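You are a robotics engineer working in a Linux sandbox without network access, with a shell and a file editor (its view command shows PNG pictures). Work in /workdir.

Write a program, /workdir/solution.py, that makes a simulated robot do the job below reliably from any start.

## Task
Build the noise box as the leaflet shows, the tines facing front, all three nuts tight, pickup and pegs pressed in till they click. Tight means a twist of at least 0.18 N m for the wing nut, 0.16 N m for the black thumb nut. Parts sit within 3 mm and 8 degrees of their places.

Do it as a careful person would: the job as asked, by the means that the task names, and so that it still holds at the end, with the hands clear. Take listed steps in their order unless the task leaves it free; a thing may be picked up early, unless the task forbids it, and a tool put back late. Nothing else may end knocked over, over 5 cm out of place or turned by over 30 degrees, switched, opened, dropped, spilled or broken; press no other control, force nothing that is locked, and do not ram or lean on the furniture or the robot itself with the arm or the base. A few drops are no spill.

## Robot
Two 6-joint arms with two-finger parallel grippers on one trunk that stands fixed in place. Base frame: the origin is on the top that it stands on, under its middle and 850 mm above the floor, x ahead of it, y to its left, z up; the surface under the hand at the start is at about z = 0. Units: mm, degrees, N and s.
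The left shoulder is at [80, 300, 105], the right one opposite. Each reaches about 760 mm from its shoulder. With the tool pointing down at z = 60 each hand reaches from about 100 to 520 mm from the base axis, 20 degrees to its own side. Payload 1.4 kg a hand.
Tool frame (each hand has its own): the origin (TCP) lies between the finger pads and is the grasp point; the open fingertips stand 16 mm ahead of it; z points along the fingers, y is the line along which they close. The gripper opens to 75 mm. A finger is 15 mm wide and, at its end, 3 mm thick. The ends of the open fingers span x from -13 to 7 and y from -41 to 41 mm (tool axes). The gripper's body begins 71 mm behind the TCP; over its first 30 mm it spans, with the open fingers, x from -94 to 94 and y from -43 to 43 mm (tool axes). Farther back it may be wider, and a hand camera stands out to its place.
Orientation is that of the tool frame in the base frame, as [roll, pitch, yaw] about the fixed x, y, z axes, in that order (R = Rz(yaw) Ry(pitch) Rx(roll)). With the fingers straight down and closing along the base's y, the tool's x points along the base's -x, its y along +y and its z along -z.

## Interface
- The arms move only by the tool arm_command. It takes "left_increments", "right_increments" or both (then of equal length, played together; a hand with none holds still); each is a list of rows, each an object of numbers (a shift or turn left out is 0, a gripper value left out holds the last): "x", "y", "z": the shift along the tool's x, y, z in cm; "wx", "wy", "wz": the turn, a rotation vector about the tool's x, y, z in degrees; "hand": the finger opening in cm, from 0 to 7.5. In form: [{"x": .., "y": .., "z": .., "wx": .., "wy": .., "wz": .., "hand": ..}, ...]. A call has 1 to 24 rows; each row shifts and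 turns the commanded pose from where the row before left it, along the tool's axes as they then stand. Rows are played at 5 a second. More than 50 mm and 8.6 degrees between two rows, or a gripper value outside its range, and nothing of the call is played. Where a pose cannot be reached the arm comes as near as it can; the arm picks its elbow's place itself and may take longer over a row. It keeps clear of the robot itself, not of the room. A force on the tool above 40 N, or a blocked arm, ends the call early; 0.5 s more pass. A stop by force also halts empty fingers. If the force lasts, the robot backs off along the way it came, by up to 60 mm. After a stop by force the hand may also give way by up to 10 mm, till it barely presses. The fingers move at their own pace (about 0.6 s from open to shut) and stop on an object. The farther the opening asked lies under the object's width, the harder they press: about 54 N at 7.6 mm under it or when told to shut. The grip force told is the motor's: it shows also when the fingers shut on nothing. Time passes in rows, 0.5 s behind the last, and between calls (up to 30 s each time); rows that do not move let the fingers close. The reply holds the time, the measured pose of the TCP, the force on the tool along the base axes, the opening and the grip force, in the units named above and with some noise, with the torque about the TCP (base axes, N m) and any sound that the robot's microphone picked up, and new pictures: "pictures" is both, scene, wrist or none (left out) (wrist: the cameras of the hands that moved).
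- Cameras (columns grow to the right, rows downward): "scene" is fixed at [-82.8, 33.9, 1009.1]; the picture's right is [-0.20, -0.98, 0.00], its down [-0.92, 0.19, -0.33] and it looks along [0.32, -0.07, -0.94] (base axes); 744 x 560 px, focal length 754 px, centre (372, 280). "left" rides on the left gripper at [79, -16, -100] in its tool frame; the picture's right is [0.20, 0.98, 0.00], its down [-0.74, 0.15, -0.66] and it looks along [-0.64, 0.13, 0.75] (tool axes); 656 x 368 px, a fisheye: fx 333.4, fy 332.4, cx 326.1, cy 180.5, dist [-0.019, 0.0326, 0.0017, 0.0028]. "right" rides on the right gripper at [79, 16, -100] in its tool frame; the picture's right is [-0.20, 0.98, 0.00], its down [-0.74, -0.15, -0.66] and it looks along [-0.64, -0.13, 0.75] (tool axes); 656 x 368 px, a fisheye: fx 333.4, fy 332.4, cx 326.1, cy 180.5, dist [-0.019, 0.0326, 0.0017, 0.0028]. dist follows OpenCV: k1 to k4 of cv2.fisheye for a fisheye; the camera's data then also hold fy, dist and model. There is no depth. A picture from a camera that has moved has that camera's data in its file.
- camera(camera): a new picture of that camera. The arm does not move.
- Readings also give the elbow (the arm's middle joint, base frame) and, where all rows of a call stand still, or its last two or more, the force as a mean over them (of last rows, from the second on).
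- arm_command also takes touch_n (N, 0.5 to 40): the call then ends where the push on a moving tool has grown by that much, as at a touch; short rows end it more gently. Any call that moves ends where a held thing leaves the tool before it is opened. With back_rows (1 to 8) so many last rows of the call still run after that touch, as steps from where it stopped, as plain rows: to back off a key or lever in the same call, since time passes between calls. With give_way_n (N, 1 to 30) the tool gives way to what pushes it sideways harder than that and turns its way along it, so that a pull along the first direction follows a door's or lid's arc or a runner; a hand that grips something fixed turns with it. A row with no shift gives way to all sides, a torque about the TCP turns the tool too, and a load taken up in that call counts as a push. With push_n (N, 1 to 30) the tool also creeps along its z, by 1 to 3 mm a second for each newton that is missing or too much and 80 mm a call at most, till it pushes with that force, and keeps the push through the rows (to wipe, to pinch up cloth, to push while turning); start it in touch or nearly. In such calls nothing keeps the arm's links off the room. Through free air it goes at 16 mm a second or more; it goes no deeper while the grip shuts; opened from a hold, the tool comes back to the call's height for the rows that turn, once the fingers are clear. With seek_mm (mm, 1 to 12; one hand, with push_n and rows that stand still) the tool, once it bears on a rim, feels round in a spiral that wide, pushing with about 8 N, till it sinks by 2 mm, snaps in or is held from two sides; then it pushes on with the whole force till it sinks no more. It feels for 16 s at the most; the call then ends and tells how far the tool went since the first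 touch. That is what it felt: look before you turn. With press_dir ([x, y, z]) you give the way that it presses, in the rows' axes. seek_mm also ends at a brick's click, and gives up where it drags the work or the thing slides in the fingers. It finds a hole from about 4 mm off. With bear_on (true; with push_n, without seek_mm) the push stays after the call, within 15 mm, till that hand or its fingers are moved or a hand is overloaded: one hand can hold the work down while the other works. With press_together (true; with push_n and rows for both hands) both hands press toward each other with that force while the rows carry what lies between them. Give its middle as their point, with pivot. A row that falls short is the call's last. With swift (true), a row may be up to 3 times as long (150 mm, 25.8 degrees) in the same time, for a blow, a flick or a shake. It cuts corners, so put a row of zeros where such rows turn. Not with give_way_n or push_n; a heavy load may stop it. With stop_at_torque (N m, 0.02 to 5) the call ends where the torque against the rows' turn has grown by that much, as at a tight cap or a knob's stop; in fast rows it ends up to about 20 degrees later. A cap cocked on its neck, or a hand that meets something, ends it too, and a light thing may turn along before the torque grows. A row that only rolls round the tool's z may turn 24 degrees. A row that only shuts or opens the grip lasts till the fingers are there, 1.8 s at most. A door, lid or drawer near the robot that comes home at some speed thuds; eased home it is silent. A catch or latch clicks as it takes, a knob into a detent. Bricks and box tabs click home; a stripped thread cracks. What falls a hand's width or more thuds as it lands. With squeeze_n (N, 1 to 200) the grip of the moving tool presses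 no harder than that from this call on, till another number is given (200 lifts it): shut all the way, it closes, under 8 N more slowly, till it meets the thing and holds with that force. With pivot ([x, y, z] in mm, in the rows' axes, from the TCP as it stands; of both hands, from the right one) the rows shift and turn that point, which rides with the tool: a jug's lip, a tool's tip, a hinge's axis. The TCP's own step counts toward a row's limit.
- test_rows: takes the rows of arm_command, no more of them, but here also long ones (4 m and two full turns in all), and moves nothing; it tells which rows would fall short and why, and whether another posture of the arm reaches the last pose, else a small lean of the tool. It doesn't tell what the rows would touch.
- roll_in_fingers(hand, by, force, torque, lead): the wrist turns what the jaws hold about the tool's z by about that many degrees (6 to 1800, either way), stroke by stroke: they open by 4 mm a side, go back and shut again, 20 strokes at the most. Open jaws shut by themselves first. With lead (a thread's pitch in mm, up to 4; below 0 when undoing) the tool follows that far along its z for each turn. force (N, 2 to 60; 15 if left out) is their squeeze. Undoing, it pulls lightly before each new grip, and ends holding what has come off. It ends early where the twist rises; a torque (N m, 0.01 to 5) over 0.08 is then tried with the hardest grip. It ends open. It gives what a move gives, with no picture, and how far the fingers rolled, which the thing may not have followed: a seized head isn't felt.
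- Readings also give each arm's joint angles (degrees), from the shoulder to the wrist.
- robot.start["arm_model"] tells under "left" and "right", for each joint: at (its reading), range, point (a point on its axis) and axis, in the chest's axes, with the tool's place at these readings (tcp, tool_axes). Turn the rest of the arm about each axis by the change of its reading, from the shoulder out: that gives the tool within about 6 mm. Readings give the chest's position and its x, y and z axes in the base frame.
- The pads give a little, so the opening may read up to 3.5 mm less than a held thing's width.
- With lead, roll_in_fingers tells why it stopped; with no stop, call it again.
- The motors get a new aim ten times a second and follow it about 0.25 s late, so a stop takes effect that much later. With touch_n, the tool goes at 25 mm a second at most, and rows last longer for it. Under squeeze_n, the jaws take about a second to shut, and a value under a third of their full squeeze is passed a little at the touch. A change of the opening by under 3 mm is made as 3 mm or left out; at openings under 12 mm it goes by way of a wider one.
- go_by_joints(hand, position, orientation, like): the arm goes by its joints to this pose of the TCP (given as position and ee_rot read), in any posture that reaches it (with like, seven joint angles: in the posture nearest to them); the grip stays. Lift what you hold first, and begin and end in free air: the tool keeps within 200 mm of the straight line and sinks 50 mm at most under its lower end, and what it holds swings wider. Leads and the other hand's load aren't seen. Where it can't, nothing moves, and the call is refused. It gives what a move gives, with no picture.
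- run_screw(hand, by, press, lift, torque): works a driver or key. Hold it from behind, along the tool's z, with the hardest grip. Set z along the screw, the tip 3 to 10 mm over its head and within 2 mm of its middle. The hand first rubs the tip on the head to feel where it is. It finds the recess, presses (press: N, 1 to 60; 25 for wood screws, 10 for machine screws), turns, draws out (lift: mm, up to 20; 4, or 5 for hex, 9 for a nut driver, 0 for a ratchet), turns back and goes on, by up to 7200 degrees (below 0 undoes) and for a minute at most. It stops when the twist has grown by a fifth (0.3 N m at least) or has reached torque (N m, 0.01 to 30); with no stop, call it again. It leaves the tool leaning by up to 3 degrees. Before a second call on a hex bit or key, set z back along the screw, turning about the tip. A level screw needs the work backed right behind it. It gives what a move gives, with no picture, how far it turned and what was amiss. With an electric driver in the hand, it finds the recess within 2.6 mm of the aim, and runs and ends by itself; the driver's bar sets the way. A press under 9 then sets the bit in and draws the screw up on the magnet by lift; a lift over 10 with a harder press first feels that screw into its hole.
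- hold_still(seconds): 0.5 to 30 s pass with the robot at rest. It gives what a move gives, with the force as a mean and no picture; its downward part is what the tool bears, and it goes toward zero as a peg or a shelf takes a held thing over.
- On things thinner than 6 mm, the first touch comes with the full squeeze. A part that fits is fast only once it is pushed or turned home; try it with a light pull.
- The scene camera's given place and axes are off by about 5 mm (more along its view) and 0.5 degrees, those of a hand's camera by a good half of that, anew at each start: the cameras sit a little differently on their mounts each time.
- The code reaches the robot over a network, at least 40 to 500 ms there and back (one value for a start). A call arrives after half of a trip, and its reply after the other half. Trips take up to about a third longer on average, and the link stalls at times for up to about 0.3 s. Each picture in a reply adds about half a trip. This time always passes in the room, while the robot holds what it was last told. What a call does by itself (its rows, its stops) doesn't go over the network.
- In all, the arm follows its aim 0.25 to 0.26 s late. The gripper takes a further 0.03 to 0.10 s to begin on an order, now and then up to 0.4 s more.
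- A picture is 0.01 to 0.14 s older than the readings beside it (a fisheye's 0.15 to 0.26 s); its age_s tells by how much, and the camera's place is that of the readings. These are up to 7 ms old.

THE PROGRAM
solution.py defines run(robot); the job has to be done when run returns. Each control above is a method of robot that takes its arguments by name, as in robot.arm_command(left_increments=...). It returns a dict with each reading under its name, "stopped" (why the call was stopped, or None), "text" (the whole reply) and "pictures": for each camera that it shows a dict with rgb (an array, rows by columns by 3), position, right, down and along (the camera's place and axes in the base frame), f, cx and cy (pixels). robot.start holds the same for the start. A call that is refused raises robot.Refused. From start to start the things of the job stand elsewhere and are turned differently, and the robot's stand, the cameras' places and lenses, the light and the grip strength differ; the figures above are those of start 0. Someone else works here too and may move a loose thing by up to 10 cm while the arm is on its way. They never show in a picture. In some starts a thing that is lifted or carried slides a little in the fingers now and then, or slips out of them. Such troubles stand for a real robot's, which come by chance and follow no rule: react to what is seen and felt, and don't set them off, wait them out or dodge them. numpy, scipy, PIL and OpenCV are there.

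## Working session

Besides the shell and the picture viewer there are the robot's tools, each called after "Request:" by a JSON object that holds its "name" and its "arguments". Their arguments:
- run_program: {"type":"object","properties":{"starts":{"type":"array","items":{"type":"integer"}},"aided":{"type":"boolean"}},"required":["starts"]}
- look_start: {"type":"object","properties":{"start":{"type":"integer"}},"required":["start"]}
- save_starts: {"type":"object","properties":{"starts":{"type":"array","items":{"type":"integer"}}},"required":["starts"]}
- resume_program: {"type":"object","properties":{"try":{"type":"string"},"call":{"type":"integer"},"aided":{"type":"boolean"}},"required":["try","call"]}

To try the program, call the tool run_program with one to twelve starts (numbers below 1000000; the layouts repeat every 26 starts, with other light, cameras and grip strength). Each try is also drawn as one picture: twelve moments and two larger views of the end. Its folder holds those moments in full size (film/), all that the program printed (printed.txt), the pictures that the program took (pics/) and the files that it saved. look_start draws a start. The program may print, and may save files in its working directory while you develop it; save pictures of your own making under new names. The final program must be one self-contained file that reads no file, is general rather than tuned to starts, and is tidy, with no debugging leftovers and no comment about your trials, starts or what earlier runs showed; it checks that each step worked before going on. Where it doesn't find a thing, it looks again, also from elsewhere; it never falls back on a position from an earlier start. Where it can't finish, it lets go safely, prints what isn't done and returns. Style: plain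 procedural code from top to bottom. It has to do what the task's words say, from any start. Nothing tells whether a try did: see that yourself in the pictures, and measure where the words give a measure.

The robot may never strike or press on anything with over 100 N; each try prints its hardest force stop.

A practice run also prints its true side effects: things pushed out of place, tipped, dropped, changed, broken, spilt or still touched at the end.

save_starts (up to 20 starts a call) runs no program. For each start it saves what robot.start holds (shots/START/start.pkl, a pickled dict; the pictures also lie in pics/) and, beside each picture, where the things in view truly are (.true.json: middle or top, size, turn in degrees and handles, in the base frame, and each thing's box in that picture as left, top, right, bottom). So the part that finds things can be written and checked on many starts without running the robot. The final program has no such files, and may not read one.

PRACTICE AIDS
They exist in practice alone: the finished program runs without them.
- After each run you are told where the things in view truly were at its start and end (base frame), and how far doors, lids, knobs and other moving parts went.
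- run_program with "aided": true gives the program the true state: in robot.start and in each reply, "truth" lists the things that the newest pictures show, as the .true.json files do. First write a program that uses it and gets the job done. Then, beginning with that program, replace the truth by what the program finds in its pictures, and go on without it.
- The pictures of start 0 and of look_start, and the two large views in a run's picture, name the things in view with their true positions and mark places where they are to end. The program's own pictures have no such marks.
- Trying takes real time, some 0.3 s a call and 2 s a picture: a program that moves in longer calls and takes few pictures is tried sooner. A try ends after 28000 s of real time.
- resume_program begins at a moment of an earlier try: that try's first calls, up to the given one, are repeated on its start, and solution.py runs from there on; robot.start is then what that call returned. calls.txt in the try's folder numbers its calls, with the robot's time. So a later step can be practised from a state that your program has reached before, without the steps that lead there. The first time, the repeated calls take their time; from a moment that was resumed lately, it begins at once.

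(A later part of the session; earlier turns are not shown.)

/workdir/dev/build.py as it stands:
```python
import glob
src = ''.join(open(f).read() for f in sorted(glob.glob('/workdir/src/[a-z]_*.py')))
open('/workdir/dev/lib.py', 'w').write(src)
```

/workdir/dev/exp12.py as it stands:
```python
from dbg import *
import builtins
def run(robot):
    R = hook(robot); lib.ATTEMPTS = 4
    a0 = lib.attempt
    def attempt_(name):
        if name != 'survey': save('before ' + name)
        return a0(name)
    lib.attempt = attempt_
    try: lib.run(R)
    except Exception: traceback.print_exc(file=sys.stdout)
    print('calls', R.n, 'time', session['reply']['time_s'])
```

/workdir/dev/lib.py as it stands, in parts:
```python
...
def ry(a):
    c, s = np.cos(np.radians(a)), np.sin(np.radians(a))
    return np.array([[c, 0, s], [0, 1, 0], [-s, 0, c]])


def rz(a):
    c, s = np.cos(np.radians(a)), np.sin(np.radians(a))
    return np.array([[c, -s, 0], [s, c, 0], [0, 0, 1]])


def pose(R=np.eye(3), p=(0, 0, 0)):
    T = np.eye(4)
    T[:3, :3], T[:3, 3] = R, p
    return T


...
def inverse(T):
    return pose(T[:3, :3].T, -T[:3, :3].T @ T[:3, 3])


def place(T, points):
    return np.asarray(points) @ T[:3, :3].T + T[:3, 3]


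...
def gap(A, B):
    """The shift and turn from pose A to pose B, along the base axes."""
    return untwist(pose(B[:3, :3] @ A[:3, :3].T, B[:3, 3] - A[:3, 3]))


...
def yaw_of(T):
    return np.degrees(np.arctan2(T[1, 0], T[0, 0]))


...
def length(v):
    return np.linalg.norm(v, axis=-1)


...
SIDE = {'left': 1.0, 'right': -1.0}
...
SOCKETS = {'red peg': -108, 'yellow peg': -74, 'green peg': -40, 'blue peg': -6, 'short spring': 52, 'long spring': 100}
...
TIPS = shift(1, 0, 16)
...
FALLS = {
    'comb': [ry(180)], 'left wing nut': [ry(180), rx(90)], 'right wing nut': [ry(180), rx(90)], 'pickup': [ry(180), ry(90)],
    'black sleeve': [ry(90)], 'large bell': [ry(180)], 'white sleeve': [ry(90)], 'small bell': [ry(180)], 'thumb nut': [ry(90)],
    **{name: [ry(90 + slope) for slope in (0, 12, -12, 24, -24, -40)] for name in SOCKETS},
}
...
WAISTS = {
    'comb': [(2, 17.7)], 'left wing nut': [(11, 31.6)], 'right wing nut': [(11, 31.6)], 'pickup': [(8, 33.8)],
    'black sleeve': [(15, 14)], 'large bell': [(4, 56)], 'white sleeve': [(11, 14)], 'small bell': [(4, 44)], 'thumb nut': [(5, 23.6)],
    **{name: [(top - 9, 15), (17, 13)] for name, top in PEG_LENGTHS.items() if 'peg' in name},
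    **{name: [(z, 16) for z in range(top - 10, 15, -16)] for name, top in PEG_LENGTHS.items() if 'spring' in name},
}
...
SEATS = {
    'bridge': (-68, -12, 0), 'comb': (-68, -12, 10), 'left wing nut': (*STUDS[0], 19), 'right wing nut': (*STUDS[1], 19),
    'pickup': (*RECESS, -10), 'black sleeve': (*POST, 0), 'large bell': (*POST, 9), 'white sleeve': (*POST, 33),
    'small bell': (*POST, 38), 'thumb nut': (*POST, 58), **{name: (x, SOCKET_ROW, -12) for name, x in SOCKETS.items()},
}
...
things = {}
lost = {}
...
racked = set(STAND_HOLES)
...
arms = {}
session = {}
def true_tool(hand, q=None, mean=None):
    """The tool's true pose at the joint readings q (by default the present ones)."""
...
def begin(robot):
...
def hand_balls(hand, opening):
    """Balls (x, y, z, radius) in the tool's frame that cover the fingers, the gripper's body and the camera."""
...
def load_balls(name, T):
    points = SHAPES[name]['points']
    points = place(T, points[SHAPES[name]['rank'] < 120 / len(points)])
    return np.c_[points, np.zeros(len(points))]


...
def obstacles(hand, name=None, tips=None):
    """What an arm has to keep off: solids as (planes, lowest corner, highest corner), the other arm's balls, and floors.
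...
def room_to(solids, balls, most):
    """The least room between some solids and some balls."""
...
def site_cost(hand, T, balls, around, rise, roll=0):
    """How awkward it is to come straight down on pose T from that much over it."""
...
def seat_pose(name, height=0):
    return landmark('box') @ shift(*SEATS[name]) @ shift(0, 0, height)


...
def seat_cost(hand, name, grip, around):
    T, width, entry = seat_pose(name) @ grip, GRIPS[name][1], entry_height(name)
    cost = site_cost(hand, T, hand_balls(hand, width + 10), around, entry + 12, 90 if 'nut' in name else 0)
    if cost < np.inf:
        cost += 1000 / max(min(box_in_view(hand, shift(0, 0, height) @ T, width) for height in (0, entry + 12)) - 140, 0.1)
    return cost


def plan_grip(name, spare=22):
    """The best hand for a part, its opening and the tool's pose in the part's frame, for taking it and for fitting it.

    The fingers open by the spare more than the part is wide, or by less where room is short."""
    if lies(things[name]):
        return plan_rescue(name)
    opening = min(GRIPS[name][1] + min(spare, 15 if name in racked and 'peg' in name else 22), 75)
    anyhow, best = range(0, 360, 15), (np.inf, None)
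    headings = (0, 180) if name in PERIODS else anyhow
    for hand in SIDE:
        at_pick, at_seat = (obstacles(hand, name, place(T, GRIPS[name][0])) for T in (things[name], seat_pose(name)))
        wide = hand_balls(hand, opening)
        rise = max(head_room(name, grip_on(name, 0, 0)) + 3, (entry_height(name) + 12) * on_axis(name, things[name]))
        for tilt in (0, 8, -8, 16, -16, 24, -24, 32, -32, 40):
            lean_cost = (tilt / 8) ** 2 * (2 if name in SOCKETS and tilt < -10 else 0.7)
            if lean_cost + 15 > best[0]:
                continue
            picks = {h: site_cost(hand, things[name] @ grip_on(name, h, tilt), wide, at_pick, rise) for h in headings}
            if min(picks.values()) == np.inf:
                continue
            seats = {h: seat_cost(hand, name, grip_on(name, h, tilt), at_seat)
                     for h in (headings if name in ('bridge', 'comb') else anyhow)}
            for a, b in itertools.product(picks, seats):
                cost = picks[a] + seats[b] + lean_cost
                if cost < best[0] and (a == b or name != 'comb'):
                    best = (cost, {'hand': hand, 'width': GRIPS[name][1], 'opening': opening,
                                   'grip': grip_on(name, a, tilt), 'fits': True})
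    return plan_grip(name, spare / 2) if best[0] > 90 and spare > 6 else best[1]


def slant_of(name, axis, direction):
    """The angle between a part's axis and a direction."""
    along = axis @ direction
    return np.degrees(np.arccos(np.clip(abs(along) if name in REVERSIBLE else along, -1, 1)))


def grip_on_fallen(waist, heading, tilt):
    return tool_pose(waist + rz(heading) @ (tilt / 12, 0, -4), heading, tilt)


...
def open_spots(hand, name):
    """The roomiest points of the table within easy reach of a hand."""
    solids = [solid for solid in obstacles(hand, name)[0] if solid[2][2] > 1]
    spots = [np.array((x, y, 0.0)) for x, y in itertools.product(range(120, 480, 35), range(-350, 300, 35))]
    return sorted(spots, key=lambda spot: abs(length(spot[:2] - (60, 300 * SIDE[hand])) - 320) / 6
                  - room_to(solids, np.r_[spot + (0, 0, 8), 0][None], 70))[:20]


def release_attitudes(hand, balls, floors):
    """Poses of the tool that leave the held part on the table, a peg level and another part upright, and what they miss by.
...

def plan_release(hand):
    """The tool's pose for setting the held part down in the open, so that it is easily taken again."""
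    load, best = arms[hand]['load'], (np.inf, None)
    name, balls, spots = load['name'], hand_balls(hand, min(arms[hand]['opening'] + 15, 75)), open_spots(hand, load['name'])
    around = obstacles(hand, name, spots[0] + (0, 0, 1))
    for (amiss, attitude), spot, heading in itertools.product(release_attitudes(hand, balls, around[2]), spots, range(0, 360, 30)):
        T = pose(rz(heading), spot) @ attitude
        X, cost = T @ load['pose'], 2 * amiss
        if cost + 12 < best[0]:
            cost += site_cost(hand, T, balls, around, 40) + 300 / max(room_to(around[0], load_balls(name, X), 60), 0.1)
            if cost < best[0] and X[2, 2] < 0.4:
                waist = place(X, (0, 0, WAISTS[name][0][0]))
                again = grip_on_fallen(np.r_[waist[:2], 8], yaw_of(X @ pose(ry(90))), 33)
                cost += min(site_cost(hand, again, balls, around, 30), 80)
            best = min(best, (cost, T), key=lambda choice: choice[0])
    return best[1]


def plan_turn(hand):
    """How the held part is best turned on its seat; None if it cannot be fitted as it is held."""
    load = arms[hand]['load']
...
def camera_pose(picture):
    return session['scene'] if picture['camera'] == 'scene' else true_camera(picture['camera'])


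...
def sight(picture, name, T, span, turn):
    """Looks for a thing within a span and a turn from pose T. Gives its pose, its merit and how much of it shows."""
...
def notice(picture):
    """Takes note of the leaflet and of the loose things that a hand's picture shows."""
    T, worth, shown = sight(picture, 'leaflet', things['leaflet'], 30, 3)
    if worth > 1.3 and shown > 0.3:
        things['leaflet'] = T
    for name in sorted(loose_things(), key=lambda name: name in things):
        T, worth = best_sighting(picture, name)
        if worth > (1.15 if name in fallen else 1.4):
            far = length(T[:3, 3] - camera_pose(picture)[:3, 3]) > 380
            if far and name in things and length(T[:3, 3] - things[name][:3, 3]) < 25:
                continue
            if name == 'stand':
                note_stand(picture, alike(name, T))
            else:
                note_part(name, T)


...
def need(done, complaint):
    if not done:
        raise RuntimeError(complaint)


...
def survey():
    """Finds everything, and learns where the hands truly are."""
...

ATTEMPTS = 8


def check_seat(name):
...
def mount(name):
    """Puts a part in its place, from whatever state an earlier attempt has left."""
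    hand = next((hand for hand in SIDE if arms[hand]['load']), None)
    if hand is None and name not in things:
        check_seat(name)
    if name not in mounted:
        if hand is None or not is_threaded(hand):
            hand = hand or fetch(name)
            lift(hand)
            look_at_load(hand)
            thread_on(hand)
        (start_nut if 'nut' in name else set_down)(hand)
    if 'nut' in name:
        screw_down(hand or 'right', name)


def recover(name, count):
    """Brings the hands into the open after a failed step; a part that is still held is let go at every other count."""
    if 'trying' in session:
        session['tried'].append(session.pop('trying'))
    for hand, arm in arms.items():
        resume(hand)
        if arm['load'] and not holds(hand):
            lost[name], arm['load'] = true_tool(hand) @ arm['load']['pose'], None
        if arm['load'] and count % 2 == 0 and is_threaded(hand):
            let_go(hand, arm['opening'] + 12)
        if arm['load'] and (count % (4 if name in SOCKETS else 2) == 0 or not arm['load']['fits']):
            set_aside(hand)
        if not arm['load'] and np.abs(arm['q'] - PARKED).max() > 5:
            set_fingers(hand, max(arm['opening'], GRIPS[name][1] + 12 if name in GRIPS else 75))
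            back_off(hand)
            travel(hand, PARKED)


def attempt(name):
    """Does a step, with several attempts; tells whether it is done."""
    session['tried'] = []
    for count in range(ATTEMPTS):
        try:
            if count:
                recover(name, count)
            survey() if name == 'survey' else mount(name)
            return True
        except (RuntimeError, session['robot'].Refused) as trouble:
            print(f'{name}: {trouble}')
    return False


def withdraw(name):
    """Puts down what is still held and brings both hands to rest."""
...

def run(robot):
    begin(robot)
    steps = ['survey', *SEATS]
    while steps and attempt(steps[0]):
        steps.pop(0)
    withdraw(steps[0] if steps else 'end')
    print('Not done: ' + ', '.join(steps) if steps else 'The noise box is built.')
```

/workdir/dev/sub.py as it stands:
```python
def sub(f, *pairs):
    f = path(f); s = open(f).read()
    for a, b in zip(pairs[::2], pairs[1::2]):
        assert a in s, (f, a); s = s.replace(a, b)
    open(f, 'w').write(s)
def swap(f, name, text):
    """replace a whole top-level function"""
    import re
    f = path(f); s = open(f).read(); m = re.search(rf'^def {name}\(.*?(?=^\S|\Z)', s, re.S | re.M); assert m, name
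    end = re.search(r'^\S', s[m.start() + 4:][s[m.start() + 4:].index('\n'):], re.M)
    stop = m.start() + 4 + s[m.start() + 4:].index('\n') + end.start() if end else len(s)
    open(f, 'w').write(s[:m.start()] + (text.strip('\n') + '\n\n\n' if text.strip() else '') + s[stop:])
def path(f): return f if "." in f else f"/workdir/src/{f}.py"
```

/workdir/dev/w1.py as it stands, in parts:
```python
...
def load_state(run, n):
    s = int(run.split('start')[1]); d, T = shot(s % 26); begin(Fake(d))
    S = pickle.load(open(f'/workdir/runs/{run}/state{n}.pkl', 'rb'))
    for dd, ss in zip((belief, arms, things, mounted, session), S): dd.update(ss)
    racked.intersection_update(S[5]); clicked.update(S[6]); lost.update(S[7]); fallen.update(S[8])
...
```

```bash
cat > /tmp/e.py <<'EOF'
from sub import *
sub('h_finding', """    T, worth, shown = sight(picture, 'leaflet', things['leaflet'], 30, 3)
    if worth > 1.3 and shown > 0.3:
        things['leaflet'] = T
""", """    T, worth, shown = sight(picture, 'leaflet', things['leaflet'], 30, 3)
    if worth > 1.3 and shown > 0.3 and camera_pose(picture)[2, 3] > 200 and length(gap(T, things['leaflet'])[:3]) < 45:
        things['leaflet'] = T
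""")
swap('g_planning', 'plan_rescue', '''
def slanted_seat_cost(hand, name, grip):
    around = obstacles(hand, name, place(seat_pose(name) @ grip, TIPS[:3, 3]))
    return min(seat_cost(hand, name, pose(rz(turn)) @ grip, around) for turn in range(0, 360, 15))


def plan_rescue(name):
    """Like plan_grip, for a fallen part. It is taken aslant, so that the hand can turn it upright.

    A peg cannot stand, and goes straight into its socket; where it cannot be taken so, it is first moved into the open."""
    T, choices = things[name], []
    across = T[:3, 0] if 'wing' in name else T[:3, 1] if name == 'comb' else np.cross(T[:3, 2], (0, 0, 1))
    headings = np.degrees(np.arctan2(across[1], across[0])) + (np.array([90, 270]) if length(across) > 0.3 else np.arange(0, 360, 30))
    for hand, (height, width) in itertools.product(SIDE, WAISTS[name]):
        waist = place(T, (0, 0, height))
        around = obstacles(hand, name, waist - (0, 0, 4))
        for spare, heading, tilt in itertools.product((18, 8), headings, range(-51, 52, 6)):
            tool = grip_on_fallen(waist, heading, tilt)
            plan = {'hand': hand, 'width': width, 'opening': min(width + spare, 75), 'grip': inverse(T) @ tool, 'fits': False}
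            cost = site_cost(hand, tool, hand_balls(hand, plan['opening']), around, 30) + 200 / spare
            slant = slant_of(name, T[:3, 2], -tool[:3, 2])
            if cost < np.inf and name in SOCKETS and height > 25 and 40 < slant < 67:
                choices.append((cost + slanted_seat_cost(hand, name, plan['grip']), dict(plan, fits=True)))
            choices.append((cost + (60 + (tilt / 12) ** 2 if name in SOCKETS else 2 * max(slant, 42)), plan))
    cost, plan = min(choices, key=lambda choice: choice[0])
    return plan if cost < np.inf else None


def slanted_grips(name):
    """Hands and grips by which a part that lies level can be brought upright, each with what it costs at a peg's socket."""
    level, grips = pose(ry(90)), []
    for hand, (heading, tilt) in itertools.product(SIDE, ((0, -33), (180, 33))):
        grip = inverse(level) @ grip_on_fallen(place(level, (0, 0, WAISTS[name][0][0])), heading, tilt)
        grips.append((hand, grip, slanted_seat_cost(hand, name, grip) if name in SOCKETS else 0))
    return grips
''')
swap('g_planning', 'plan_release', '''
def plan_release(hand):
    """The tool's pose for setting the held part down in the open, so that it is easily taken again."""
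    load, best = arms[hand]['load'], (np.inf, None)
    name, balls = load['name'], hand_balls(hand, min(arms[hand]['opening'] + 15, 75))
    spots, grips = open_spots(hand, name), slanted_grips(name) if name in FALLS else []
    around = {side: obstacles(side, name, spots[0] + (0, 0, 1)) for side in SIDE}
    solids, _, floors = around[hand]
    for (amiss, attitude), spot, heading in itertools.product(release_attitudes(hand, balls, floors), spots, range(0, 360, 30)):
        T = pose(rz(heading), spot) @ attitude
        X, cost = T @ load['pose'], 2 * amiss
        if cost + 12 < best[0]:
            cost += site_cost(hand, T, balls, around[hand], 40) + 300 / max(room_to(solids, load_balls(name, X), 60), 0.1)
            if cost < best[0] and X[2, 2] < 0.4:
                level = pose(rz(yaw_of(X @ pose(ry(-90)))) @ ry(90), (*X[:2, 3], 8))
                cost += min([120] + [later + site_cost(side, level @ grip, hand_balls(side, 34), around[side], 30)
                                     for side, grip, later in grips if later < 120])
            best = min(best, (cost, T), key=lambda choice: choice[0])
    return best[1]
''')
sub('g_planning', "                  - room_to(solids, np.r_[spot + (0, 0, 8), 0][None], 70))[:20]", "                  - room_to(solids, np.r_[spot + (0, 0, 8), 0][None], 70))[:30]")
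swap('k_run', 'attempt', '''
def attempt(name):
    """Does a step, with several attempts; tells whether it is done."""
    session['tried'] = []
    for count in range(ATTEMPTS):
        try:
            if count:
                recover(name, count)
            survey() if name == 'survey' else mount(name)
            return True
        except (*TROUBLES, session['robot'].Refused) as trouble:
            print(f'{name}: {trouble}')
    withdraw(name)
    return False
''')
sub('k_run', "except (RuntimeError, session['robot'].Refused) as trouble:", "except (*TROUBLES, session['robot'].Refused) as trouble:",
 "ATTEMPTS = 8\n", "ATTEMPTS = 8\nTROUBLES = (RuntimeError, ValueError, LookupError)\n")
swap('k_run', 'run', '''
def run(robot):
    begin(robot)
    steps = ['survey', *SEATS]
    for name in [*steps, *SOCKETS]:
        if name in steps and attempt(name):
            steps.remove(name)
        elif name in steps and name not in SOCKETS:
            break
    withdraw('end')
    print('Not done: ' + ', '.join(steps) if steps else 'The noise box is built.')
''')
EOF
cd /workdir/dev && PYTHONPATH=.:$PYTHONPATH python3 /tmp/e.py && python3 build.py
cat > w8.py <<'EOF'
from w1 import *
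import time
load_state('034_start133', 247)
for name in ('short spring','red peg','blue peg'):
  things[name]=T=pose(rz(155)@ry(90),(492,232,8)); racked.discard(name)
  for k in range(3):
    t=time.time(); r=plan_rescue(name); T=things[name]; print(name, r['hand'],r['fits'], np.degrees(np.arcsin(-(T@r['grip'])[2,0])).round(), round(time.time()-t,1))
    if r['fits']: break
    hand=r['hand']; arms[hand]['load']={'name':name,'pose':inverse(r['grip'])}; things.pop(name); arms[hand]['opening']=15
    t=time.time(); R=plan_release(hand); X=R@inverse(r['grip']); print(' release', X[:3,3].round(), X[:3,2].round(2), round(time.time()-t,1)); arms[hand]['load']=None; things[name]=X
  things.pop(name)
X=pose(rz(40)@ry(90)); print(yaw_of(X@pose(ry(-90))), yaw_of(X@pose(rz(70))@pose(ry(-90))), yaw_of(X@pose(rz(70))@pose(ry(90))))
EOF
OMP_NUM_THREADS=1 python3 w8.py
```

```text
short spring left False 3.0 2.0
 release [414. 255.   9.] [-0.5   0.87  0.02] 16.5
short spring left True -45.0 5.2
red peg left True 27.0 1.5
blue peg left True 33.0 1.6
40.0 40.0 -140.0
```

```bash
cat > /tmp/e.py <<'EOF'
from sub import *
sub('k_run', """        (start_nut if 'nut' in name else set_down)(hand)
""", """        (start_nut if 'nut' in name else set_down)(hand)
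    need(name in mounted, f'the {name} is not on its seat')
""", """            lost[name], arm['load'] = true_tool(hand) @ arm['load']['pose'], None
""", """            lost[arm['load']['name']] = true_tool(hand) @ arm['load']['pose']
            arm['load'] = None
""")
EOF
cd /workdir/dev && PYTHONPATH=.:$PYTHONPATH python3 /tmp/e.py && python3 build.py; cd /workdir; cat > solution.py <<'EOF'
import sys; sys.path.insert(0,'/workdir/dev')
from exp12 import run
EOF
df -h /workdir | tail -1; du -sh runs
```

```text
/dev/vda        252G  8.0G   74G  10% /
6.5G	runs
```

Request:
{"name": "run_program", "arguments": {"starts": [144,145,146,147,148,149,150,151,152,153,154,155], "aided": true}}

```text
start 144: the program ran to its end; ended at 2236 s after 987 calls; force stops 0; side effects: none; picture: runs/035_start144/film.png
truly, at the start (base frame, mm): noise box body middle [218.0, 1.0, 55.0], turned -75.0 degrees; walnut bridge middle [459.0, -260.0, 5.0], turned -90.0 degrees; tine comb middle [379.0, 75.0, 5.0], turned -88.0 degrees; long black sleeve middle [268.0, -248.0, 15.0], turned -79.0 degrees; large bell middle [171.0, -271.0, 12.0], turned -97.0 degrees; short white sleeve middle [217.0, -171.0, 11.0], turned -100.0 degrees; small bell middle [280.0, -300.0, 10.0], turned -101.0 degrees; wing nut middle [386.0, -10.0, 9.0], turned -14.0 degrees; wing nut middle [377.0, -99.0, 9.0], turned 32.0 degrees; orange pickup middle [401.0, -192.0, 11.0], turned -104.0 degrees; black thumb nut middle [300.0, -208.0, 5.0], turned -108.0 degrees; short spring peg middle [250.0, 229.0, 36.0], turned -83.0 degrees; long spring peg middle [288.0, 278.0, 50.0], turned -83.0 degrees; red tone peg middle [201.0, 267.0, 35.0], turned -83.0 degrees; yellow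 tone peg middle [293.0, 234.0, 43.0], turned -83.0 degrees; green tone peg middle [206.0, 223.0, 51.0], turned -83.0 degrees
truly, at the end (base frame, mm): noise box body middle [217.0, 1.0, 55.0], turned -75.0 degrees; walnut bridge middle [188.0, 63.0, 48.0], turned 105.0 degrees; tine comb middle [165.0, 58.0, 57.0], turned -75.0 degrees; large bell middle [212.0, -90.0, 64.0], turned 7.0 degrees; small bell middle [212.0, -89.0, 91.0], turned -42.0 degrees; wing nut middle [181.0, 93.0, 70.0], turned -41.0 degrees; wing nut middle [196.0, 35.0, 70.0], turned -21.0 degrees; orange pickup middle [192.0, -20.0, 44.0], turned -30.0 degrees; black thumb nut middle [212.0, -89.0, 106.0], turned 15.0 degrees; short spring peg middle [283.0, -36.0, 61.0], turned -107.0 degrees; long spring peg middle [295.0, -82.0, 75.0], turned -92.0 degrees; red tone peg middle [242.0, 119.0, 60.0], turned 43.0 degrees; yellow tone peg middle [251.0, 86.0, 68.0], turned -135.0 degrees; green tone peg middle [259.0, 53.0, 76.0], turned -121.0 degrees; blue tone peg middle [268.0, 21.0, 84.0], turned 178.0 degrees; wooden peg rack middle [247.0, 250.0, 9.0], turned -83.0 degrees
The noise box is built.
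calls 987 time 2236.0

start 145: the program ran to its end; ended at 2173 s after 962 calls; force stops 0; side effects: none; picture: runs/035_start145/film.png
truly, at the start (base frame, mm): noise box body middle [301.0, -23.0, 55.0], turned -92.0 degrees; walnut bridge middle [466.0, -290.0, 5.0], turned -62.0 degrees; tine comb middle [317.0, 209.0, 5.0], turned -101.0 degrees; long black sleeve middle [213.0, -198.0, 15.0], turned -101.0 degrees; large bell middle [208.0, -286.0, 12.0], turned -117.0 degrees; short white sleeve middle [294.0, -205.0, 11.0], turned -78.0 degrees; small bell middle [378.0, -274.0, 10.0], turned -88.0 degrees; wing nut middle [440.0, -41.0, 9.0], turned -6.0 degrees; wing nut middle [434.0, -86.0, 9.0], turned 22.0 degrees; orange pickup middle [306.0, -270.0, 11.0], turned -70.0 degrees; black thumb nut middle [455.0, -163.0, 5.0], turned -105.0 degrees; short spring peg middle [186.0, 149.0, 36.0], turned -90.0 degrees; red tone peg middle [142.0, 193.0, 35.0], turned -90.0 degrees; yellow tone peg middle [230.0, 149.0, 43.0], turned -90.0 degrees; green tone peg middle [142.0, 149.0, 51.0], turned -90.0 degrees; blue tone peg middle [186.0, 193.0, 59.0], turned -90.0 degrees
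truly, at the end (base frame, mm): noise box body middle [301.0, -23.0, 55.0], turned -92.0 degrees; walnut bridge middle [291.0, 45.0, 48.0], turned 88.0 degrees; tine comb middle [267.0, 47.0, 57.0], turned -92.0 degrees; large bell middle [269.0, -108.0, 64.0], turned -45.0 degrees; small bell middle [270.0, -108.0, 91.0], turned -47.0 degrees; wing nut middle [290.0, 15.0, 70.0], turned 111.0 degrees; wing nut middle [293.0, 75.0, 70.0], turned 24.0 degrees; orange pickup middle [270.0, -36.0, 44.0], turned -13.0 degrees; black thumb nut middle [269.0, -108.0, 106.0], turned -85.0 degrees; short spring peg middle [352.0, -77.0, 61.0], turned -92.0 degrees; long spring peg middle [350.0, -125.0, 75.0], turned -138.0 degrees; red tone peg middle [359.0, 83.0, 60.0], turned -126.0 degrees; yellow tone peg middle [358.0, 49.0, 68.0], turned -78.0 degrees; green tone peg middle [356.0, 15.0, 76.0], turned -77.0 degrees; blue tone peg middle [355.0, -19.0, 84.0], turned -92.0 degrees; wooden peg rack middle [186.0, 170.0, 9.0], turned -90.0 degrees
  !! call 768 arm_command None ["right hand out of reach, approached as far as the arm can: row 1 (row 1: the arm can't take that pose from this posture; short by 0.0 mm and 4.0 degrees)"]
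The noise box is built.
calls 962 time 2172.5

start 146: the program ran to its end; ended at 2306 s after 956 calls; force stops 0; side effects: none; picture: runs/035_start146/film.png
truly, at the start (base frame, mm): noise box body middle [295.0, 11.0, 55.0], turned -84.0 degrees; walnut bridge middle [437.0, -296.0, 5.0], turned -83.0 degrees; tine comb middle [442.0, 88.0, 5.0], turned -95.0 degrees; long black sleeve middle [163.0, -139.0, 15.0], turned -102.0 degrees; large bell middle [160.0, -222.0, 12.0], turned -58.0 degrees; short white sleeve middle [287.0, -250.0, 11.0], turned -72.0 degrees; small bell middle [312.0, -299.0, 10.0], turned -89.0 degrees; wing nut middle [423.0, -48.0, 9.0], turned -8.0 degrees; wing nut middle [356.0, -160.0, 9.0], turned -10.0 degrees; orange pickup middle [422.0, -140.0, 11.0], turned -84.0 degrees; black thumb nut middle [374.0, -266.0, 5.0], turned -71.0 degrees; short spring peg middle [265.0, 222.0, 36.0], turned -57.0 degrees; long spring peg middle [278.0, 282.0, 50.0], turned -57.0 degrees; red tone peg middle [204.0, 235.0, 35.0], turned -57.0 degrees; yellow tone peg middle [302.0, 245.0, 43.0], turned -57.0 degrees; green tone peg middle [228.0, 198.0, 51.0], turned -57.0 degrees
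truly, at the end (base frame, mm): noise box body middle [294.0, 11.0, 55.0], turned -84.0 degrees; walnut bridge middle [275.0, 78.0, 48.0], turned 96.0 degrees; tine comb middle [251.0, 76.0, 57.0], turned -85.0 degrees; large bell middle [274.0, -77.0, 64.0], turned 7.0 degrees; small bell middle [275.0, -77.0, 91.0], turned -40.0 degrees; wing nut middle [278.0, 48.0, 70.0], turned 113.0 degrees; wing nut middle [272.0, 107.0, 70.0], turned 18.0 degrees; orange pickup middle [265.0, -6.0, 44.0], turned -18.0 degrees; black thumb nut middle [275.0, -77.0, 106.0], turned 61.0 degrees; short spring peg middle [353.0, -35.0, 61.0], turned -98.0 degrees; long spring peg middle [358.0, -83.0, 75.0], turned -84.0 degrees; red tone peg middle [336.0, 124.0, 60.0], turned -115.0 degrees; yellow tone peg middle [340.0, 90.0, 68.0], turned -143.0 degrees; green tone peg middle [343.0, 57.0, 76.0], turned -84.0 degrees; blue tone peg middle [347.0, 23.0, 84.0], turned -53.0 degrees; wooden peg rack middle [253.0, 240.0, 9.0], turned -57.0 degrees
The noise box is built.
calls 956 time 2305.4

start 147: the program ran to its end; ended at 3457 s after 1809 calls; force stops 0; side effects: none; picture: runs/035_start147/film.png
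truly, at the start (base frame, mm): noise box body middle [215.0, -33.0, 55.0], turned -108.0 degrees; walnut bridge middle [386.0, -333.0, 5.0], turned -76.0 degrees; tine comb middle [398.0, 61.0, 5.0], turned -97.0 degrees; long black sleeve middle [137.0, -235.0, 15.0], turned -115.0 degrees; large bell middle [217.0, -289.0, 12.0], turned -65.0 degrees; short white sleeve middle [224.0, -211.0, 11.0], turned -98.0 degrees; small bell middle [319.0, -341.0, 10.0], turned -93.0 degrees; wing nut middle [414.0, -38.0, 9.0], turned -46.0 degrees; wing nut middle [388.0, -122.0, 9.0], turned 14.0 degrees; orange pickup middle [387.0, -196.0, 11.0], turned -97.0 degrees; black thumb nut middle [296.0, -228.0, 5.0], turned -99.0 degrees; short spring peg middle [268.0, 231.0, 36.0], turned -54.0 degrees; long spring peg middle [277.0, 293.0, 50.0], turned -54.0 degrees; red tone peg middle [206.0, 240.0, 35.0], turned -54.0 degrees; yellow tone peg middle [303.0, 257.0, 43.0], turned -54.0 degrees; blue tone peg middle [241.0, 266.0, 59.0], turned -54.0 degrees
truly, at the end (base frame, mm): noise box body middle [221.0, -44.0, 55.0], turned -104.0 degrees; walnut bridge middle [225.0, 24.0, 48.0], turned 76.0 degrees; tine comb middle [202.0, 30.0, 57.0], turned -104.0 degrees; large bell middle [173.0, -122.0, 64.0], turned -2.0 degrees; small bell middle [173.0, -121.0, 91.0], turned -45.0 degrees; wing nut middle [233.0, 54.0, 70.0], turned -134.0 degrees; wing nut middle [218.0, -5.0, 70.0], turned 119.0 degrees; orange pickup middle [188.0, -51.0, 44.0], turned -46.0 degrees; black thumb nut middle [173.0, -121.0, 106.0], turned -65.0 degrees; short spring peg middle [261.0, -108.0, 61.0], turned 3.0 degrees; long spring peg middle [250.0, -155.0, 75.0], turned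 -102.0 degrees; red tone peg middle [299.0, 47.0, 60.0], turned -41.0 degrees; yellow tone peg middle [291.0, 14.0, 68.0], turned -161.0 degrees; green tone peg middle [283.0, -19.0, 76.0], turned -117.0 degrees; blue tone peg middle [275.0, -52.0, 84.0], turned -71.0 degrees; wooden peg rack middle [255.0, 249.0, 9.0], turned -53.0 degrees
black sleeve: the black sleeve does not go on
black sleeve: the black sleeve does not go on
thumb nut: the thumb nut is no longer in its place
The noise box is built.
calls 1809 time 3457.1

start 148: the program ran to its end; ended at 2096 s after 909 calls; force stops 0; side effects: none; picture: runs/035_start148/film.png
truly, at the start (base frame, mm): noise box body middle [217.0, -26.0, 55.0], turned -89.0 degrees; walnut bridge middle [382.0, -338.0, 5.0], turned -103.0 degrees; tine comb middle [367.0, 173.0, 5.0], turned -96.0 degrees; long black sleeve middle [162.0, -231.0, 15.0], turned -75.0 degrees; large bell middle [233.0, -338.0, 12.0], turned -66.0 degrees; short white sleeve middle [209.0, -253.0, 11.0], turned -112.0 degrees; small bell middle [315.0, -310.0, 10.0], turned -99.0 degrees; wing nut middle [385.0, 77.0, 9.0], turned 8.0 degrees; wing nut middle [366.0, -98.0, 9.0], turned 24.0 degrees; orange pickup middle [412.0, -181.0, 11.0], turned -109.0 degrees; black thumb nut middle [416.0, -112.0, 5.0], turned -98.0 degrees; short spring peg middle [195.0, 171.0, 36.0], turned -83.0 degrees; long spring peg middle [234.0, 220.0, 50.0], turned -83.0 degrees; red tone peg middle [146.0, 209.0, 35.0], turned -83.0 degrees; yellow tone peg middle [239.0, 176.0, 43.0], turned -83.0 degrees; green tone peg middle [152.0, 165.0, 51.0], turned -83.0 degrees
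truly, at the end (base frame, mm): noise box body middle [217.0, -25.0, 55.0], turned -89.0 degrees; walnut bridge middle [204.0, 42.0, 48.0], turned 91.0 degrees; tine comb middle [180.0, 43.0, 57.0], turned -89.0 degrees; large bell middle [190.0, -112.0, 64.0], turned -53.0 degrees; small bell middle [190.0, -112.0, 91.0], turned -56.0 degrees; wing nut middle [204.0, 13.0, 70.0], turned -36.0 degrees; wing nut middle [204.0, 73.0, 70.0], turned 41.0 degrees; orange pickup middle [187.0, -40.0, 44.0], turned -71.0 degrees; black thumb nut middle [190.0, -111.0, 106.0], turned -92.0 degrees; short spring peg middle [271.0, -77.0, 61.0], turned -105.0 degrees; long spring peg middle [272.0, -124.0, 75.0], turned -119.0 degrees; red tone peg middle [269.0, 84.0, 60.0], turned -119.0 degrees; yellow tone peg middle [270.0, 50.0, 68.0], turned -89.0 degrees; green tone peg middle [270.0, 16.0, 76.0], turned -104.0 degrees; blue tone peg middle [271.0, -18.0, 84.0], turned -89.0 degrees; used carbon filter middle [477.0, 460.0, 104.0]
The noise box is built.
calls 909 time 2096.0

start 149: the program ran to its end; ended at 2436 s after 888 calls; force stops 0; side effects: none; picture: runs/035_start149/film.png
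truly, at the start (base frame, mm): noise box body middle [266.0, -3.0, 55.0], turned -100.0 degrees; walnut bridge middle [465.0, -299.0, 5.0], turned -92.0 degrees; tine comb middle [428.0, 77.0, 5.0], turned -96.0 degrees; long black sleeve middle [124.0, -187.0, 15.0], turned -68.0 degrees; large bell middle [282.0, -282.0, 12.0], turned -104.0 degrees; short white sleeve middle [197.0, -179.0, 11.0], turned -59.0 degrees; small bell middle [388.0, -338.0, 10.0], turned -64.0 degrees; wing nut middle [408.0, -56.0, 9.0], turned -13.0 degrees; wing nut middle [449.0, -5.0, 9.0], turned 9.0 degrees; orange pickup middle [455.0, -147.0, 11.0], turned -103.0 degrees; black thumb nut middle [408.0, -212.0, 5.0], turned -104.0 degrees; short spring peg middle [244.0, 221.0, 36.0], turned -112.0 degrees; long spring peg middle [301.0, 246.0, 50.0], turned -112.0 degrees; red tone peg middle [219.0, 278.0, 35.0], turned -112.0 degrees; yellow tone peg middle [285.0, 205.0, 43.0], turned -112.0 degrees; green tone peg middle [203.0, 238.0, 51.0], turned -112.0 degrees
truly, at the end (base frame, mm): noise box body middle [265.0, -2.0, 55.0], turned -100.0 degrees; walnut bridge middle [265.0, 67.0, 48.0], turned 81.0 degrees; tine comb middle [241.0, 71.0, 57.0], turned -99.0 degrees; large bell middle [223.0, -83.0, 64.0], turned -54.0 degrees; small bell middle [223.0, -82.0, 91.0], turned 27.0 degrees; wing nut middle [270.0, 96.0, 70.0], turned -71.0 degrees; wing nut middle [260.0, 37.0, 70.0], turned 105.0 degrees; orange pickup middle [233.0, -11.0, 44.0], turned -54.0 degrees; black thumb nut middle [223.0, -82.0, 106.0], turned -8.0 degrees; short spring peg middle [310.0, -63.0, 61.0], turned 169.0 degrees; long spring peg middle [301.0, -110.0, 75.0], turned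 -115.0 degrees; red tone peg middle [337.0, 95.0, 60.0], turned -9.0 degrees; yellow tone peg middle [331.0, 61.0, 68.0], turned -160.0 degrees; green tone peg middle [325.0, 28.0, 76.0], turned 155.0 degrees; blue tone peg middle [320.0, -6.0, 84.0], turned -130.0 degrees; wooden peg rack middle [252.0, 242.0, 9.0], turned -112.0 degrees
The noise box is built.
calls 888 time 2436.0

start 150: the program ran to its end; ended at 2386 s after 1002 calls; force stops 0; side effects: none; picture: runs/035_start150/film.png
truly, at the start (base frame, mm): noise box body middle [260.0, -48.0, 55.0], turned -84.0 degrees; walnut bridge middle [380.0, -339.0, 5.0], turned -56.0 degrees; tine comb middle [422.0, 91.0, 5.0], turned -74.0 degrees; long black sleeve middle [265.0, -250.0, 15.0], turned -85.0 degrees; large bell middle [164.0, -262.0, 12.0], turned -61.0 degrees; short white sleeve middle [234.0, -217.0, 11.0], turned -67.0 degrees; small bell middle [276.0, -354.0, 10.0], turned -99.0 degrees; wing nut middle [393.0, -143.0, 9.0], turned -10.0 degrees; wing nut middle [455.0, -37.0, 9.0], turned 2.0 degrees; orange pickup middle [453.0, -136.0, 11.0], turned -107.0 degrees; black thumb nut middle [356.0, -227.0, 5.0], turned -74.0 degrees; short spring peg middle [232.0, 163.0, 36.0], turned -108.0 degrees; long spring peg middle [287.0, 192.0, 50.0], turned -108.0 degrees; red tone peg middle [204.0, 219.0, 35.0], turned -108.0 degrees; yellow tone peg middle [274.0, 150.0, 43.0], turned -108.0 degrees; green tone peg middle [190.0, 177.0, 51.0], turned -108.0 degrees
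truly, at the end (base frame, mm): noise box body middle [259.0, -48.0, 55.0], turned -84.0 degrees; walnut bridge middle [240.0, 18.0, 48.0], turned 96.0 degrees; tine comb middle [216.0, 15.0, 57.0], turned -83.0 degrees; large bell middle [240.0, -136.0, 64.0], turned 96.0 degrees; small bell middle [240.0, -137.0, 91.0], turned -49.0 degrees; wing nut middle [237.0, 48.0, 70.0], turned -48.0 degrees; wing nut middle [243.0, -11.0, 70.0], turned -54.0 degrees; orange pickup middle [231.0, -65.0, 44.0], turned -70.0 degrees; black thumb nut middle [240.0, -136.0, 106.0], turned 12.0 degrees; short spring peg middle [318.0, -93.0, 61.0], turned -84.0 degrees; long spring peg middle [324.0, -141.0, 75.0], turned -129.0 degrees; red tone peg middle [301.0, 66.0, 60.0], turned 21.0 degrees; yellow tone peg middle [305.0, 32.0, 68.0], turned -144.0 degrees; green tone peg middle [308.0, -2.0, 76.0], turned -113.0 degrees; blue tone peg middle [312.0, -36.0, 84.0], turned -98.0 degrees; wooden peg rack middle [239.0, 184.0, 9.0], turned -108.0 degrees
The noise box is built.
calls 1002 time 2386.3

start 151: the program ran to its end; ended at 2110 s after 916 calls; force stops 0; side effects: none; picture: runs/035_start151/film.png
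truly, at the start (base frame, mm): noise box body middle [207.0, -43.0, 55.0], turned -84.0 degrees; walnut bridge middle [372.0, -279.0, 5.0], turned -97.0 degrees; tine comb middle [395.0, 112.0, 5.0], turned -81.0 degrees; long black sleeve middle [211.0, -256.0, 15.0], turned -75.0 degrees; large bell middle [170.0, -324.0, 12.0], turned -72.0 degrees; short white sleeve middle [254.0, -209.0, 11.0], turned -73.0 degrees; small bell middle [249.0, -305.0, 10.0], turned -90.0 degrees; wing nut middle [404.0, -49.0, 9.0], turned -17.0 degrees; wing nut middle [370.0, -5.0, 9.0], turned 38.0 degrees; orange pickup middle [377.0, -139.0, 11.0], turned -83.0 degrees; black thumb nut middle [362.0, -192.0, 5.0], turned -55.0 degrees; short spring peg middle [259.0, 175.0, 36.0], turned -79.0 degrees; long spring peg middle [294.0, 227.0, 50.0], turned -79.0 degrees; red tone peg middle [207.0, 210.0, 35.0], turned -79.0 degrees; yellow tone peg middle [302.0, 183.0, 43.0], turned -79.0 degrees; green tone peg middle [215.0, 167.0, 51.0], turned -79.0 degrees
truly, at the end (base frame, mm): noise box body middle [206.0, -42.0, 55.0], turned -84.0 degrees; walnut bridge middle [187.0, 24.0, 48.0], turned -84.0 degrees; tine comb middle [163.0, 22.0, 57.0], turned -84.0 degrees; large bell middle [186.0, -131.0, 64.0], turned 37.0 degrees; small bell middle [186.0, -130.0, 91.0], turned -11.0 degrees; wing nut middle [190.0, -6.0, 70.0], turned 133.0 degrees; wing nut middle [184.0, 54.0, 70.0], turned -56.0 degrees; orange pickup middle [178.0, -59.0, 44.0], turned -34.0 degrees; black thumb nut middle [187.0, -131.0, 106.0], turned 58.0 degrees; short spring peg middle [265.0, -89.0, 61.0], turned -101.0 degrees; long spring peg middle [271.0, -137.0, 75.0], turned -84.0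 degrees; red tone peg middle [249.0, 71.0, 60.0], turned -130.0 degrees; yellow tone peg middle [252.0, 37.0, 68.0], turned -145.0 degrees; green tone peg middle [256.0, 3.0, 76.0], turned -100.0 degrees; blue tone peg middle [259.0, -31.0, 84.0], turned -175.0 degrees; wooden peg rack middle [254.0, 197.0, 9.0], turned -79.0 degrees
The noise box is built.
calls 916 time 2109.7

start 152: the program ran to its end; ended at 2117 s after 952 calls; force stops 0; side effects: none; picture: runs/035_start152/film.png
truly, at the start (base frame, mm): noise box body middle [228.0, 9.0, 55.0], turned -87.0 degrees; walnut bridge middle [412.0, -281.0, 5.0], turned -97.0 degrees; tine comb middle [393.0, 95.0, 5.0], turned -90.0 degrees; long black sleeve middle [70.0, -113.0, 15.0], turned -119.0 degrees; large bell middle [192.0, -298.0, 12.0], turned -97.0 degrees; short white sleeve middle [343.0, -217.0, 11.0], turned -100.0 degrees; small bell middle [343.0, -324.0, 10.0], turned -82.0 degrees; wing nut middle [386.0, 18.0, 9.0], turned -46.0 degrees; wing nut middle [387.0, -91.0, 9.0], turned 1.0 degrees; orange pickup middle [410.0, -158.0, 11.0], turned -119.0 degrees; black thumb nut middle [278.0, -260.0, 5.0], turned -81.0 degrees; short spring peg middle [213.0, 200.0, 36.0], turned -90.0 degrees; long spring peg middle [257.0, 244.0, 50.0], turned -90.0 degrees; red tone peg middle [169.0, 243.0, 35.0], turned -90.0 degrees; yellow tone peg middle [257.0, 200.0, 43.0], turned -90.0 degrees; green tone peg middle [169.0, 199.0, 51.0], turned -90.0 degrees
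truly, at the end (base frame, mm): noise box body middle [228.0, 10.0, 55.0], turned -87.0 degrees; walnut bridge middle [212.0, 77.0, 48.0], turned -87.0 degrees; tine comb middle [189.0, 76.0, 57.0], turned -87.0 degrees; large bell middle [204.0, -77.0, 64.0], turned -3.0 degrees; small bell middle [205.0, -77.0, 91.0], turned -34.0 degrees; wing nut middle [214.0, 48.0, 70.0], turned -165.0 degrees; wing nut middle [211.0, 107.0, 70.0], turned 24.0 degrees; orange pickup middle [199.0, -5.0, 44.0], turned -53.0 degrees; black thumb nut middle [205.0, -77.0, 106.0], turned -60.0 degrees; short spring peg middle [285.0, -39.0, 61.0], turned -161.0 degrees; long spring peg middle [288.0, -87.0, 75.0], turned -102.0 degrees; red tone peg middle [276.0, 121.0, 60.0], turned -131.0 degrees; yellow tone peg middle [278.0, 87.0, 68.0], turned -146.0 degrees; green tone peg middle [280.0, 53.0, 76.0], turned -130.0 degrees; blue tone peg middle [282.0, 19.0, 84.0], turned -102.0 degrees; wooden peg rack middle [213.0, 222.0, 9.0], turned -90.0 degrees
The noise box is built.
calls 952 time 2116.6

start 153: the program ran to its end; ended at 2035 s after 942 calls; force stops 0; side effects: none; picture: runs/035_start153/film.png
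truly, at the start (base frame, mm): noise box body middle [195.0, -32.0, 55.0], turned -78.0 degrees; walnut bridge middle [373.0, -294.0, 5.0], turned -82.0 degrees; tine comb middle [367.0, 81.0, 5.0], turned -100.0 degrees; long black sleeve middle [335.0, -168.0, 15.0], turned -107.0 degrees; large bell middle [168.0, -285.0, 12.0], turned -94.0 degrees; short white sleeve middle [187.0, -218.0, 11.0], turned -114.0 degrees; small bell middle [311.0, -278.0, 10.0], turned -85.0 degrees; wing nut middle [336.0, -103.0, 9.0], turned -19.0 degrees; wing nut middle [377.0, -57.0, 9.0], turned 16.0 degrees; orange pickup middle [408.0, -136.0, 11.0], turned -103.0 degrees; black thumb nut middle [424.0, -195.0, 5.0], turned -85.0 degrees; short spring peg middle [278.0, 207.0, 36.0], turned -85.0 degrees; long spring peg middle [318.0, 255.0, 50.0], turned -85.0 degrees; red tone peg middle [230.0, 247.0, 35.0], turned -85.0 degrees; yellow tone peg middle [322.0, 211.0, 43.0], turned -85.0 degrees; green tone peg middle [234.0, 204.0, 51.0], turned -85.0 degrees
truly, at the end (base frame, mm): noise box body middle [192.0, -31.0, 55.0], turned -79.0 degrees; walnut bridge middle [167.0, 33.0, 48.0], turned 101.0 degrees; tine comb middle [144.0, 29.0, 57.0], turned -79.0 degrees; large bell middle [181.0, -121.0, 64.0], turned -23.0 degrees; small bell middle [181.0, -121.0, 91.0], turned -46.0 degrees; wing nut middle [173.0, 4.0, 70.0], turned -12.0 degrees; wing nut middle [161.0, 63.0, 70.0], turned 147.0 degrees; orange pickup middle [165.0, -50.0, 44.0], turned -48.0 degrees; black thumb nut middle [181.0, -121.0, 106.0], turned -52.0 degrees; short spring peg middle [255.0, -72.0, 61.0], turned -124.0 degrees; long spring peg middle [264.0, -119.0, 75.0], turned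 -94.0 degrees; red tone peg middle [224.0, 85.0, 60.0], turned 28.0 degrees; yellow tone peg middle [231.0, 52.0, 68.0], turned -138.0 degrees; green tone peg middle [237.0, 19.0, 76.0], turned -169.0 degrees; blue tone peg middle [244.0, -15.0, 84.0], turned 174.0 degrees; wooden peg rack middle [276.0, 229.0, 9.0], turned -85.0 degrees
The noise box is built.
calls 942 time 2035.2

start 154: the program ran to its end; ended at 2158 s after 997 calls; force stops 0; side effects: none; picture: runs/035_start154/film.png
truly, at the start (base frame, mm): noise box body middle [247.0, -16.0, 55.0], turned -113.0 degrees; walnut bridge middle [452.0, -232.0, 5.0], turned -82.0 degrees; tine comb middle [444.0, 72.0, 5.0], turned -103.0 degrees; long black sleeve middle [194.0, -213.0, 15.0], turned -118.0 degrees; large bell middle [282.0, -298.0, 12.0], turned -92.0 degrees; short white sleeve middle [396.0, -127.0, 11.0], turned -85.0 degrees; small bell middle [380.0, -331.0, 10.0], turned -74.0 degrees; wing nut middle [452.0, -27.0, 9.0], turned -38.0 degrees; wing nut middle [445.0, -91.0, 9.0], turned 19.0 degrees; orange pickup middle [448.0, -136.0, 11.0], turned -87.0 degrees; black thumb nut middle [387.0, -198.0, 5.0], turned -85.0 degrees; short spring peg middle [204.0, 184.0, 36.0], turned -90.0 degrees; long spring peg middle [248.0, 228.0, 50.0], turned -90.0 degrees; red tone peg middle [160.0, 228.0, 35.0], turned -90.0 degrees; yellow tone peg middle [248.0, 184.0, 43.0], turned -90.0 degrees; green tone peg middle [160.0, 184.0, 51.0], turned -90.0 degrees
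truly, at the end (base frame, mm): noise box body middle [246.0, -16.0, 55.0], turned -113.0 degrees; walnut bridge middle [261.0, 51.0, 48.0], turned -113.0 degrees; tine comb middle [239.0, 61.0, 57.0], turned -113.0 degrees; large bell middle [186.0, -84.0, 64.0], turned -54.0 degrees; small bell middle [187.0, -85.0, 91.0], turned -38.0 degrees; wing nut middle [250.0, 24.0, 70.0], turned -53.0 degrees; wing nut middle [273.0, 79.0, 70.0], turned 18.0 degrees; orange pickup middle [213.0, -17.0, 44.0], turned -63.0 degrees; black thumb nut middle [187.0, -84.0, 106.0], turned -13.0 degrees; short spring peg middle [275.0, -85.0, 61.0], turned 173.0 degrees; long spring peg middle [258.0, -129.0, 75.0], turned -113.0 degrees; red tone peg middle [338.0, 63.0, 60.0], turned -158.0 degrees; yellow tone peg middle [325.0, 31.0, 68.0], turned -102.0 degrees; green tone peg middle [312.0, 0.0, 76.0], turned -99.0 degrees; blue tone peg middle [298.0, -31.0, 84.0], turned -114.0 degrees; wooden peg rack middle [204.0, 206.0, 9.0], turned -90.0 degrees
truly, parts that move: fume fan switch turns from -12 (shut) to 12 (open) degrees: -12 at the start, -12 to -12 on the way, -12 at the end
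The noise box is built.
calls 997 time 2157.8

start 155: the program ran to its end; ended at 2086 s after 987 calls; force stops 1, the hardest at 40 N; side effects: none; picture: runs/035_start155/film.png
truly, at the start (base frame, mm): noise box body middle [223.0, -40.0, 55.0], turned -86.0 degrees; walnut bridge middle [334.0, -294.0, 5.0], turned -126.0 degrees; tine comb middle [369.0, 64.0, 5.0], turned -76.0 degrees; long black sleeve middle [212.0, -208.0, 15.0], turned -61.0 degrees; large bell middle [150.0, -289.0, 12.0], turned -85.0 degrees; short white sleeve middle [136.0, -230.0, 11.0], turned -126.0 degrees; small bell middle [243.0, -265.0, 10.0], turned -97.0 degrees; wing nut middle [348.0, -40.0, 9.0], turned 5.0 degrees; wing nut middle [421.0, -131.0, 9.0], turned 22.0 degrees; orange pickup middle [399.0, -195.0, 11.0], turned -101.0 degrees; black thumb nut middle [352.0, -118.0, 5.0], turned -102.0 degrees; short spring peg middle [287.0, 176.0, 36.0], turned -90.0 degrees; long spring peg middle [331.0, 220.0, 50.0], turned -90.0 degrees; red tone peg middle [243.0, 221.0, 35.0], turned -90.0 degrees; yellow tone peg middle [331.0, 176.0, 43.0], turned -90.0 degrees; green tone peg middle [243.0, 177.0, 51.0], turned -90.0 degrees
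truly, at the end (base frame, mm): noise box body middle [222.0, -40.0, 55.0], turned -86.0 degrees; walnut bridge middle [205.0, 27.0, 48.0], turned -86.0 degrees; tine comb middle [182.0, 26.0, 57.0], turned -86.0 degrees; large bell middle [201.0, -128.0, 64.0], turned 110.0 degrees; small bell middle [200.0, -128.0, 91.0], turned -35.0 degrees; wing nut middle [203.0, 57.0, 70.0], turned -54.0 degrees; wing nut middle [208.0, -3.0, 70.0], turned 137.0 degrees; orange pickup middle [193.0, -56.0, 44.0], turned -53.0 degrees; black thumb nut middle [200.0, -128.0, 106.0], turned 11.0 degrees; short spring peg middle [280.0, -88.0, 61.0], turned 107.0 degrees; long spring peg middle [283.0, -136.0, 75.0], turned -102.0 degrees; red tone peg middle [269.0, 72.0, 60.0], turned 19.0 degrees; yellow tone peg middle [271.0, 38.0, 68.0], turned -147.0 degrees; green tone peg middle [273.0, 4.0, 76.0], turned -133.0 degrees; blue tone peg middle [276.0, -30.0, 84.0], turned -87.0 degrees; wooden peg rack middle [287.0, 198.0, 9.0], turned -90.0 degrees
  !! call 977 arm_command stopped in row 8 (left hand): the force on the tool passed its limit at 40 N (the readings are from after the stop); the commanded pose is now the measured one []
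The noise box is built.
calls 987 time 2086.0
```

```bash
cd /workdir/dev; grep -n "STATE\|TROUBLE\|PLAN" ../runs/035_start147/log.txt | cut -c1-110 | head -50
```

```text
27:[32 74s] STATE 32 before bridge
28:[32 74s] PLAN bridge ('right', 'tilt 16')
34:[41 94s] PLAN bridge ('right', 'tilt 8')
71:[81 157s] STATE 81 before comb
72:[81 157s] PLAN comb ('left', 'tilt 0')
77:[86 170s] PLAN comb ('left', 'tilt 0')
111:[114 215s] STATE 114 before left wing nut
112:[114 215s] PLAN left wing nut ('left', 'tilt 16')
208:[295 644s] STATE 295 before right wing nut
209:[295 644s] PLAN right wing nut ('right', 'tilt 0')
300:[446 1042s] STATE 446 before pickup
301:[446 1042s] PLAN pickup ('right', 'tilt 8')
336:[476 1092s] STATE 476 before black sleeve
337:[476 1092s] PLAN black sleeve ('right', 'tilt -24')
341:[481 1104s] PLAN black sleeve ('right', 'tilt -24')
497:[714 1474s] TROUBLE the black sleeve does not go on
735:[1264 2366s] TROUBLE the black sleeve does not go on
752:[1291 2421s] PLAN black sleeve ('right', 'tilt 8')
783:[1323 2474s] STATE 1323 before large bell
784:[1323 2474s] PLAN large bell ('right', 'tilt 8')
824:[1358 2532s] STATE 1358 before white sleeve
825:[1358 2532s] PLAN white sleeve ('right', 'tilt 24')
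871:[1396 2593s] STATE 1396 before small bell
872:[1396 2593s] PLAN small bell ('right', 'tilt 8')
901:[1424 2640s] STATE 1424 before thumb nut
902:[1424 2640s] PLAN thumb nut ('right', 'tilt 8')
909:[1430 2654s] TROUBLE the thumb nut is no longer in its place
911:[1434 2662s] PLAN thumb nut ('right', 'tilt 8')
914:[1437 2671s] PLAN thumb nut ('right', 'tilt 8')
1009:[1583 3058s] STATE 1583 before red peg
1010:[1583 3058s] PLAN red peg ('left', 'tilt -8')
1056:[1624 3133s] STATE 1624 before yellow peg
1057:[1624 3133s] PLAN yellow peg ('left', 'tilt 0')
1096:[1657 3191s] STATE 1657 before green peg
1097:[1657 3191s] PLAN green peg ('left', 'tilt 8')
1135:[1689 3247s] STATE 1689 before blue peg
1136:[1689 3247s] PLAN blue peg ('left', 'tilt 16')
1180:[1723 3306s] STATE 1723 before short spring
1181:[1723 3306s] PLAN short spring ('left', 'tilt 16')
1228:[1760 3370s] STATE 1760 before long spring
1229:[1760 3370s] PLAN long spring ('left', 'tilt 24')
```

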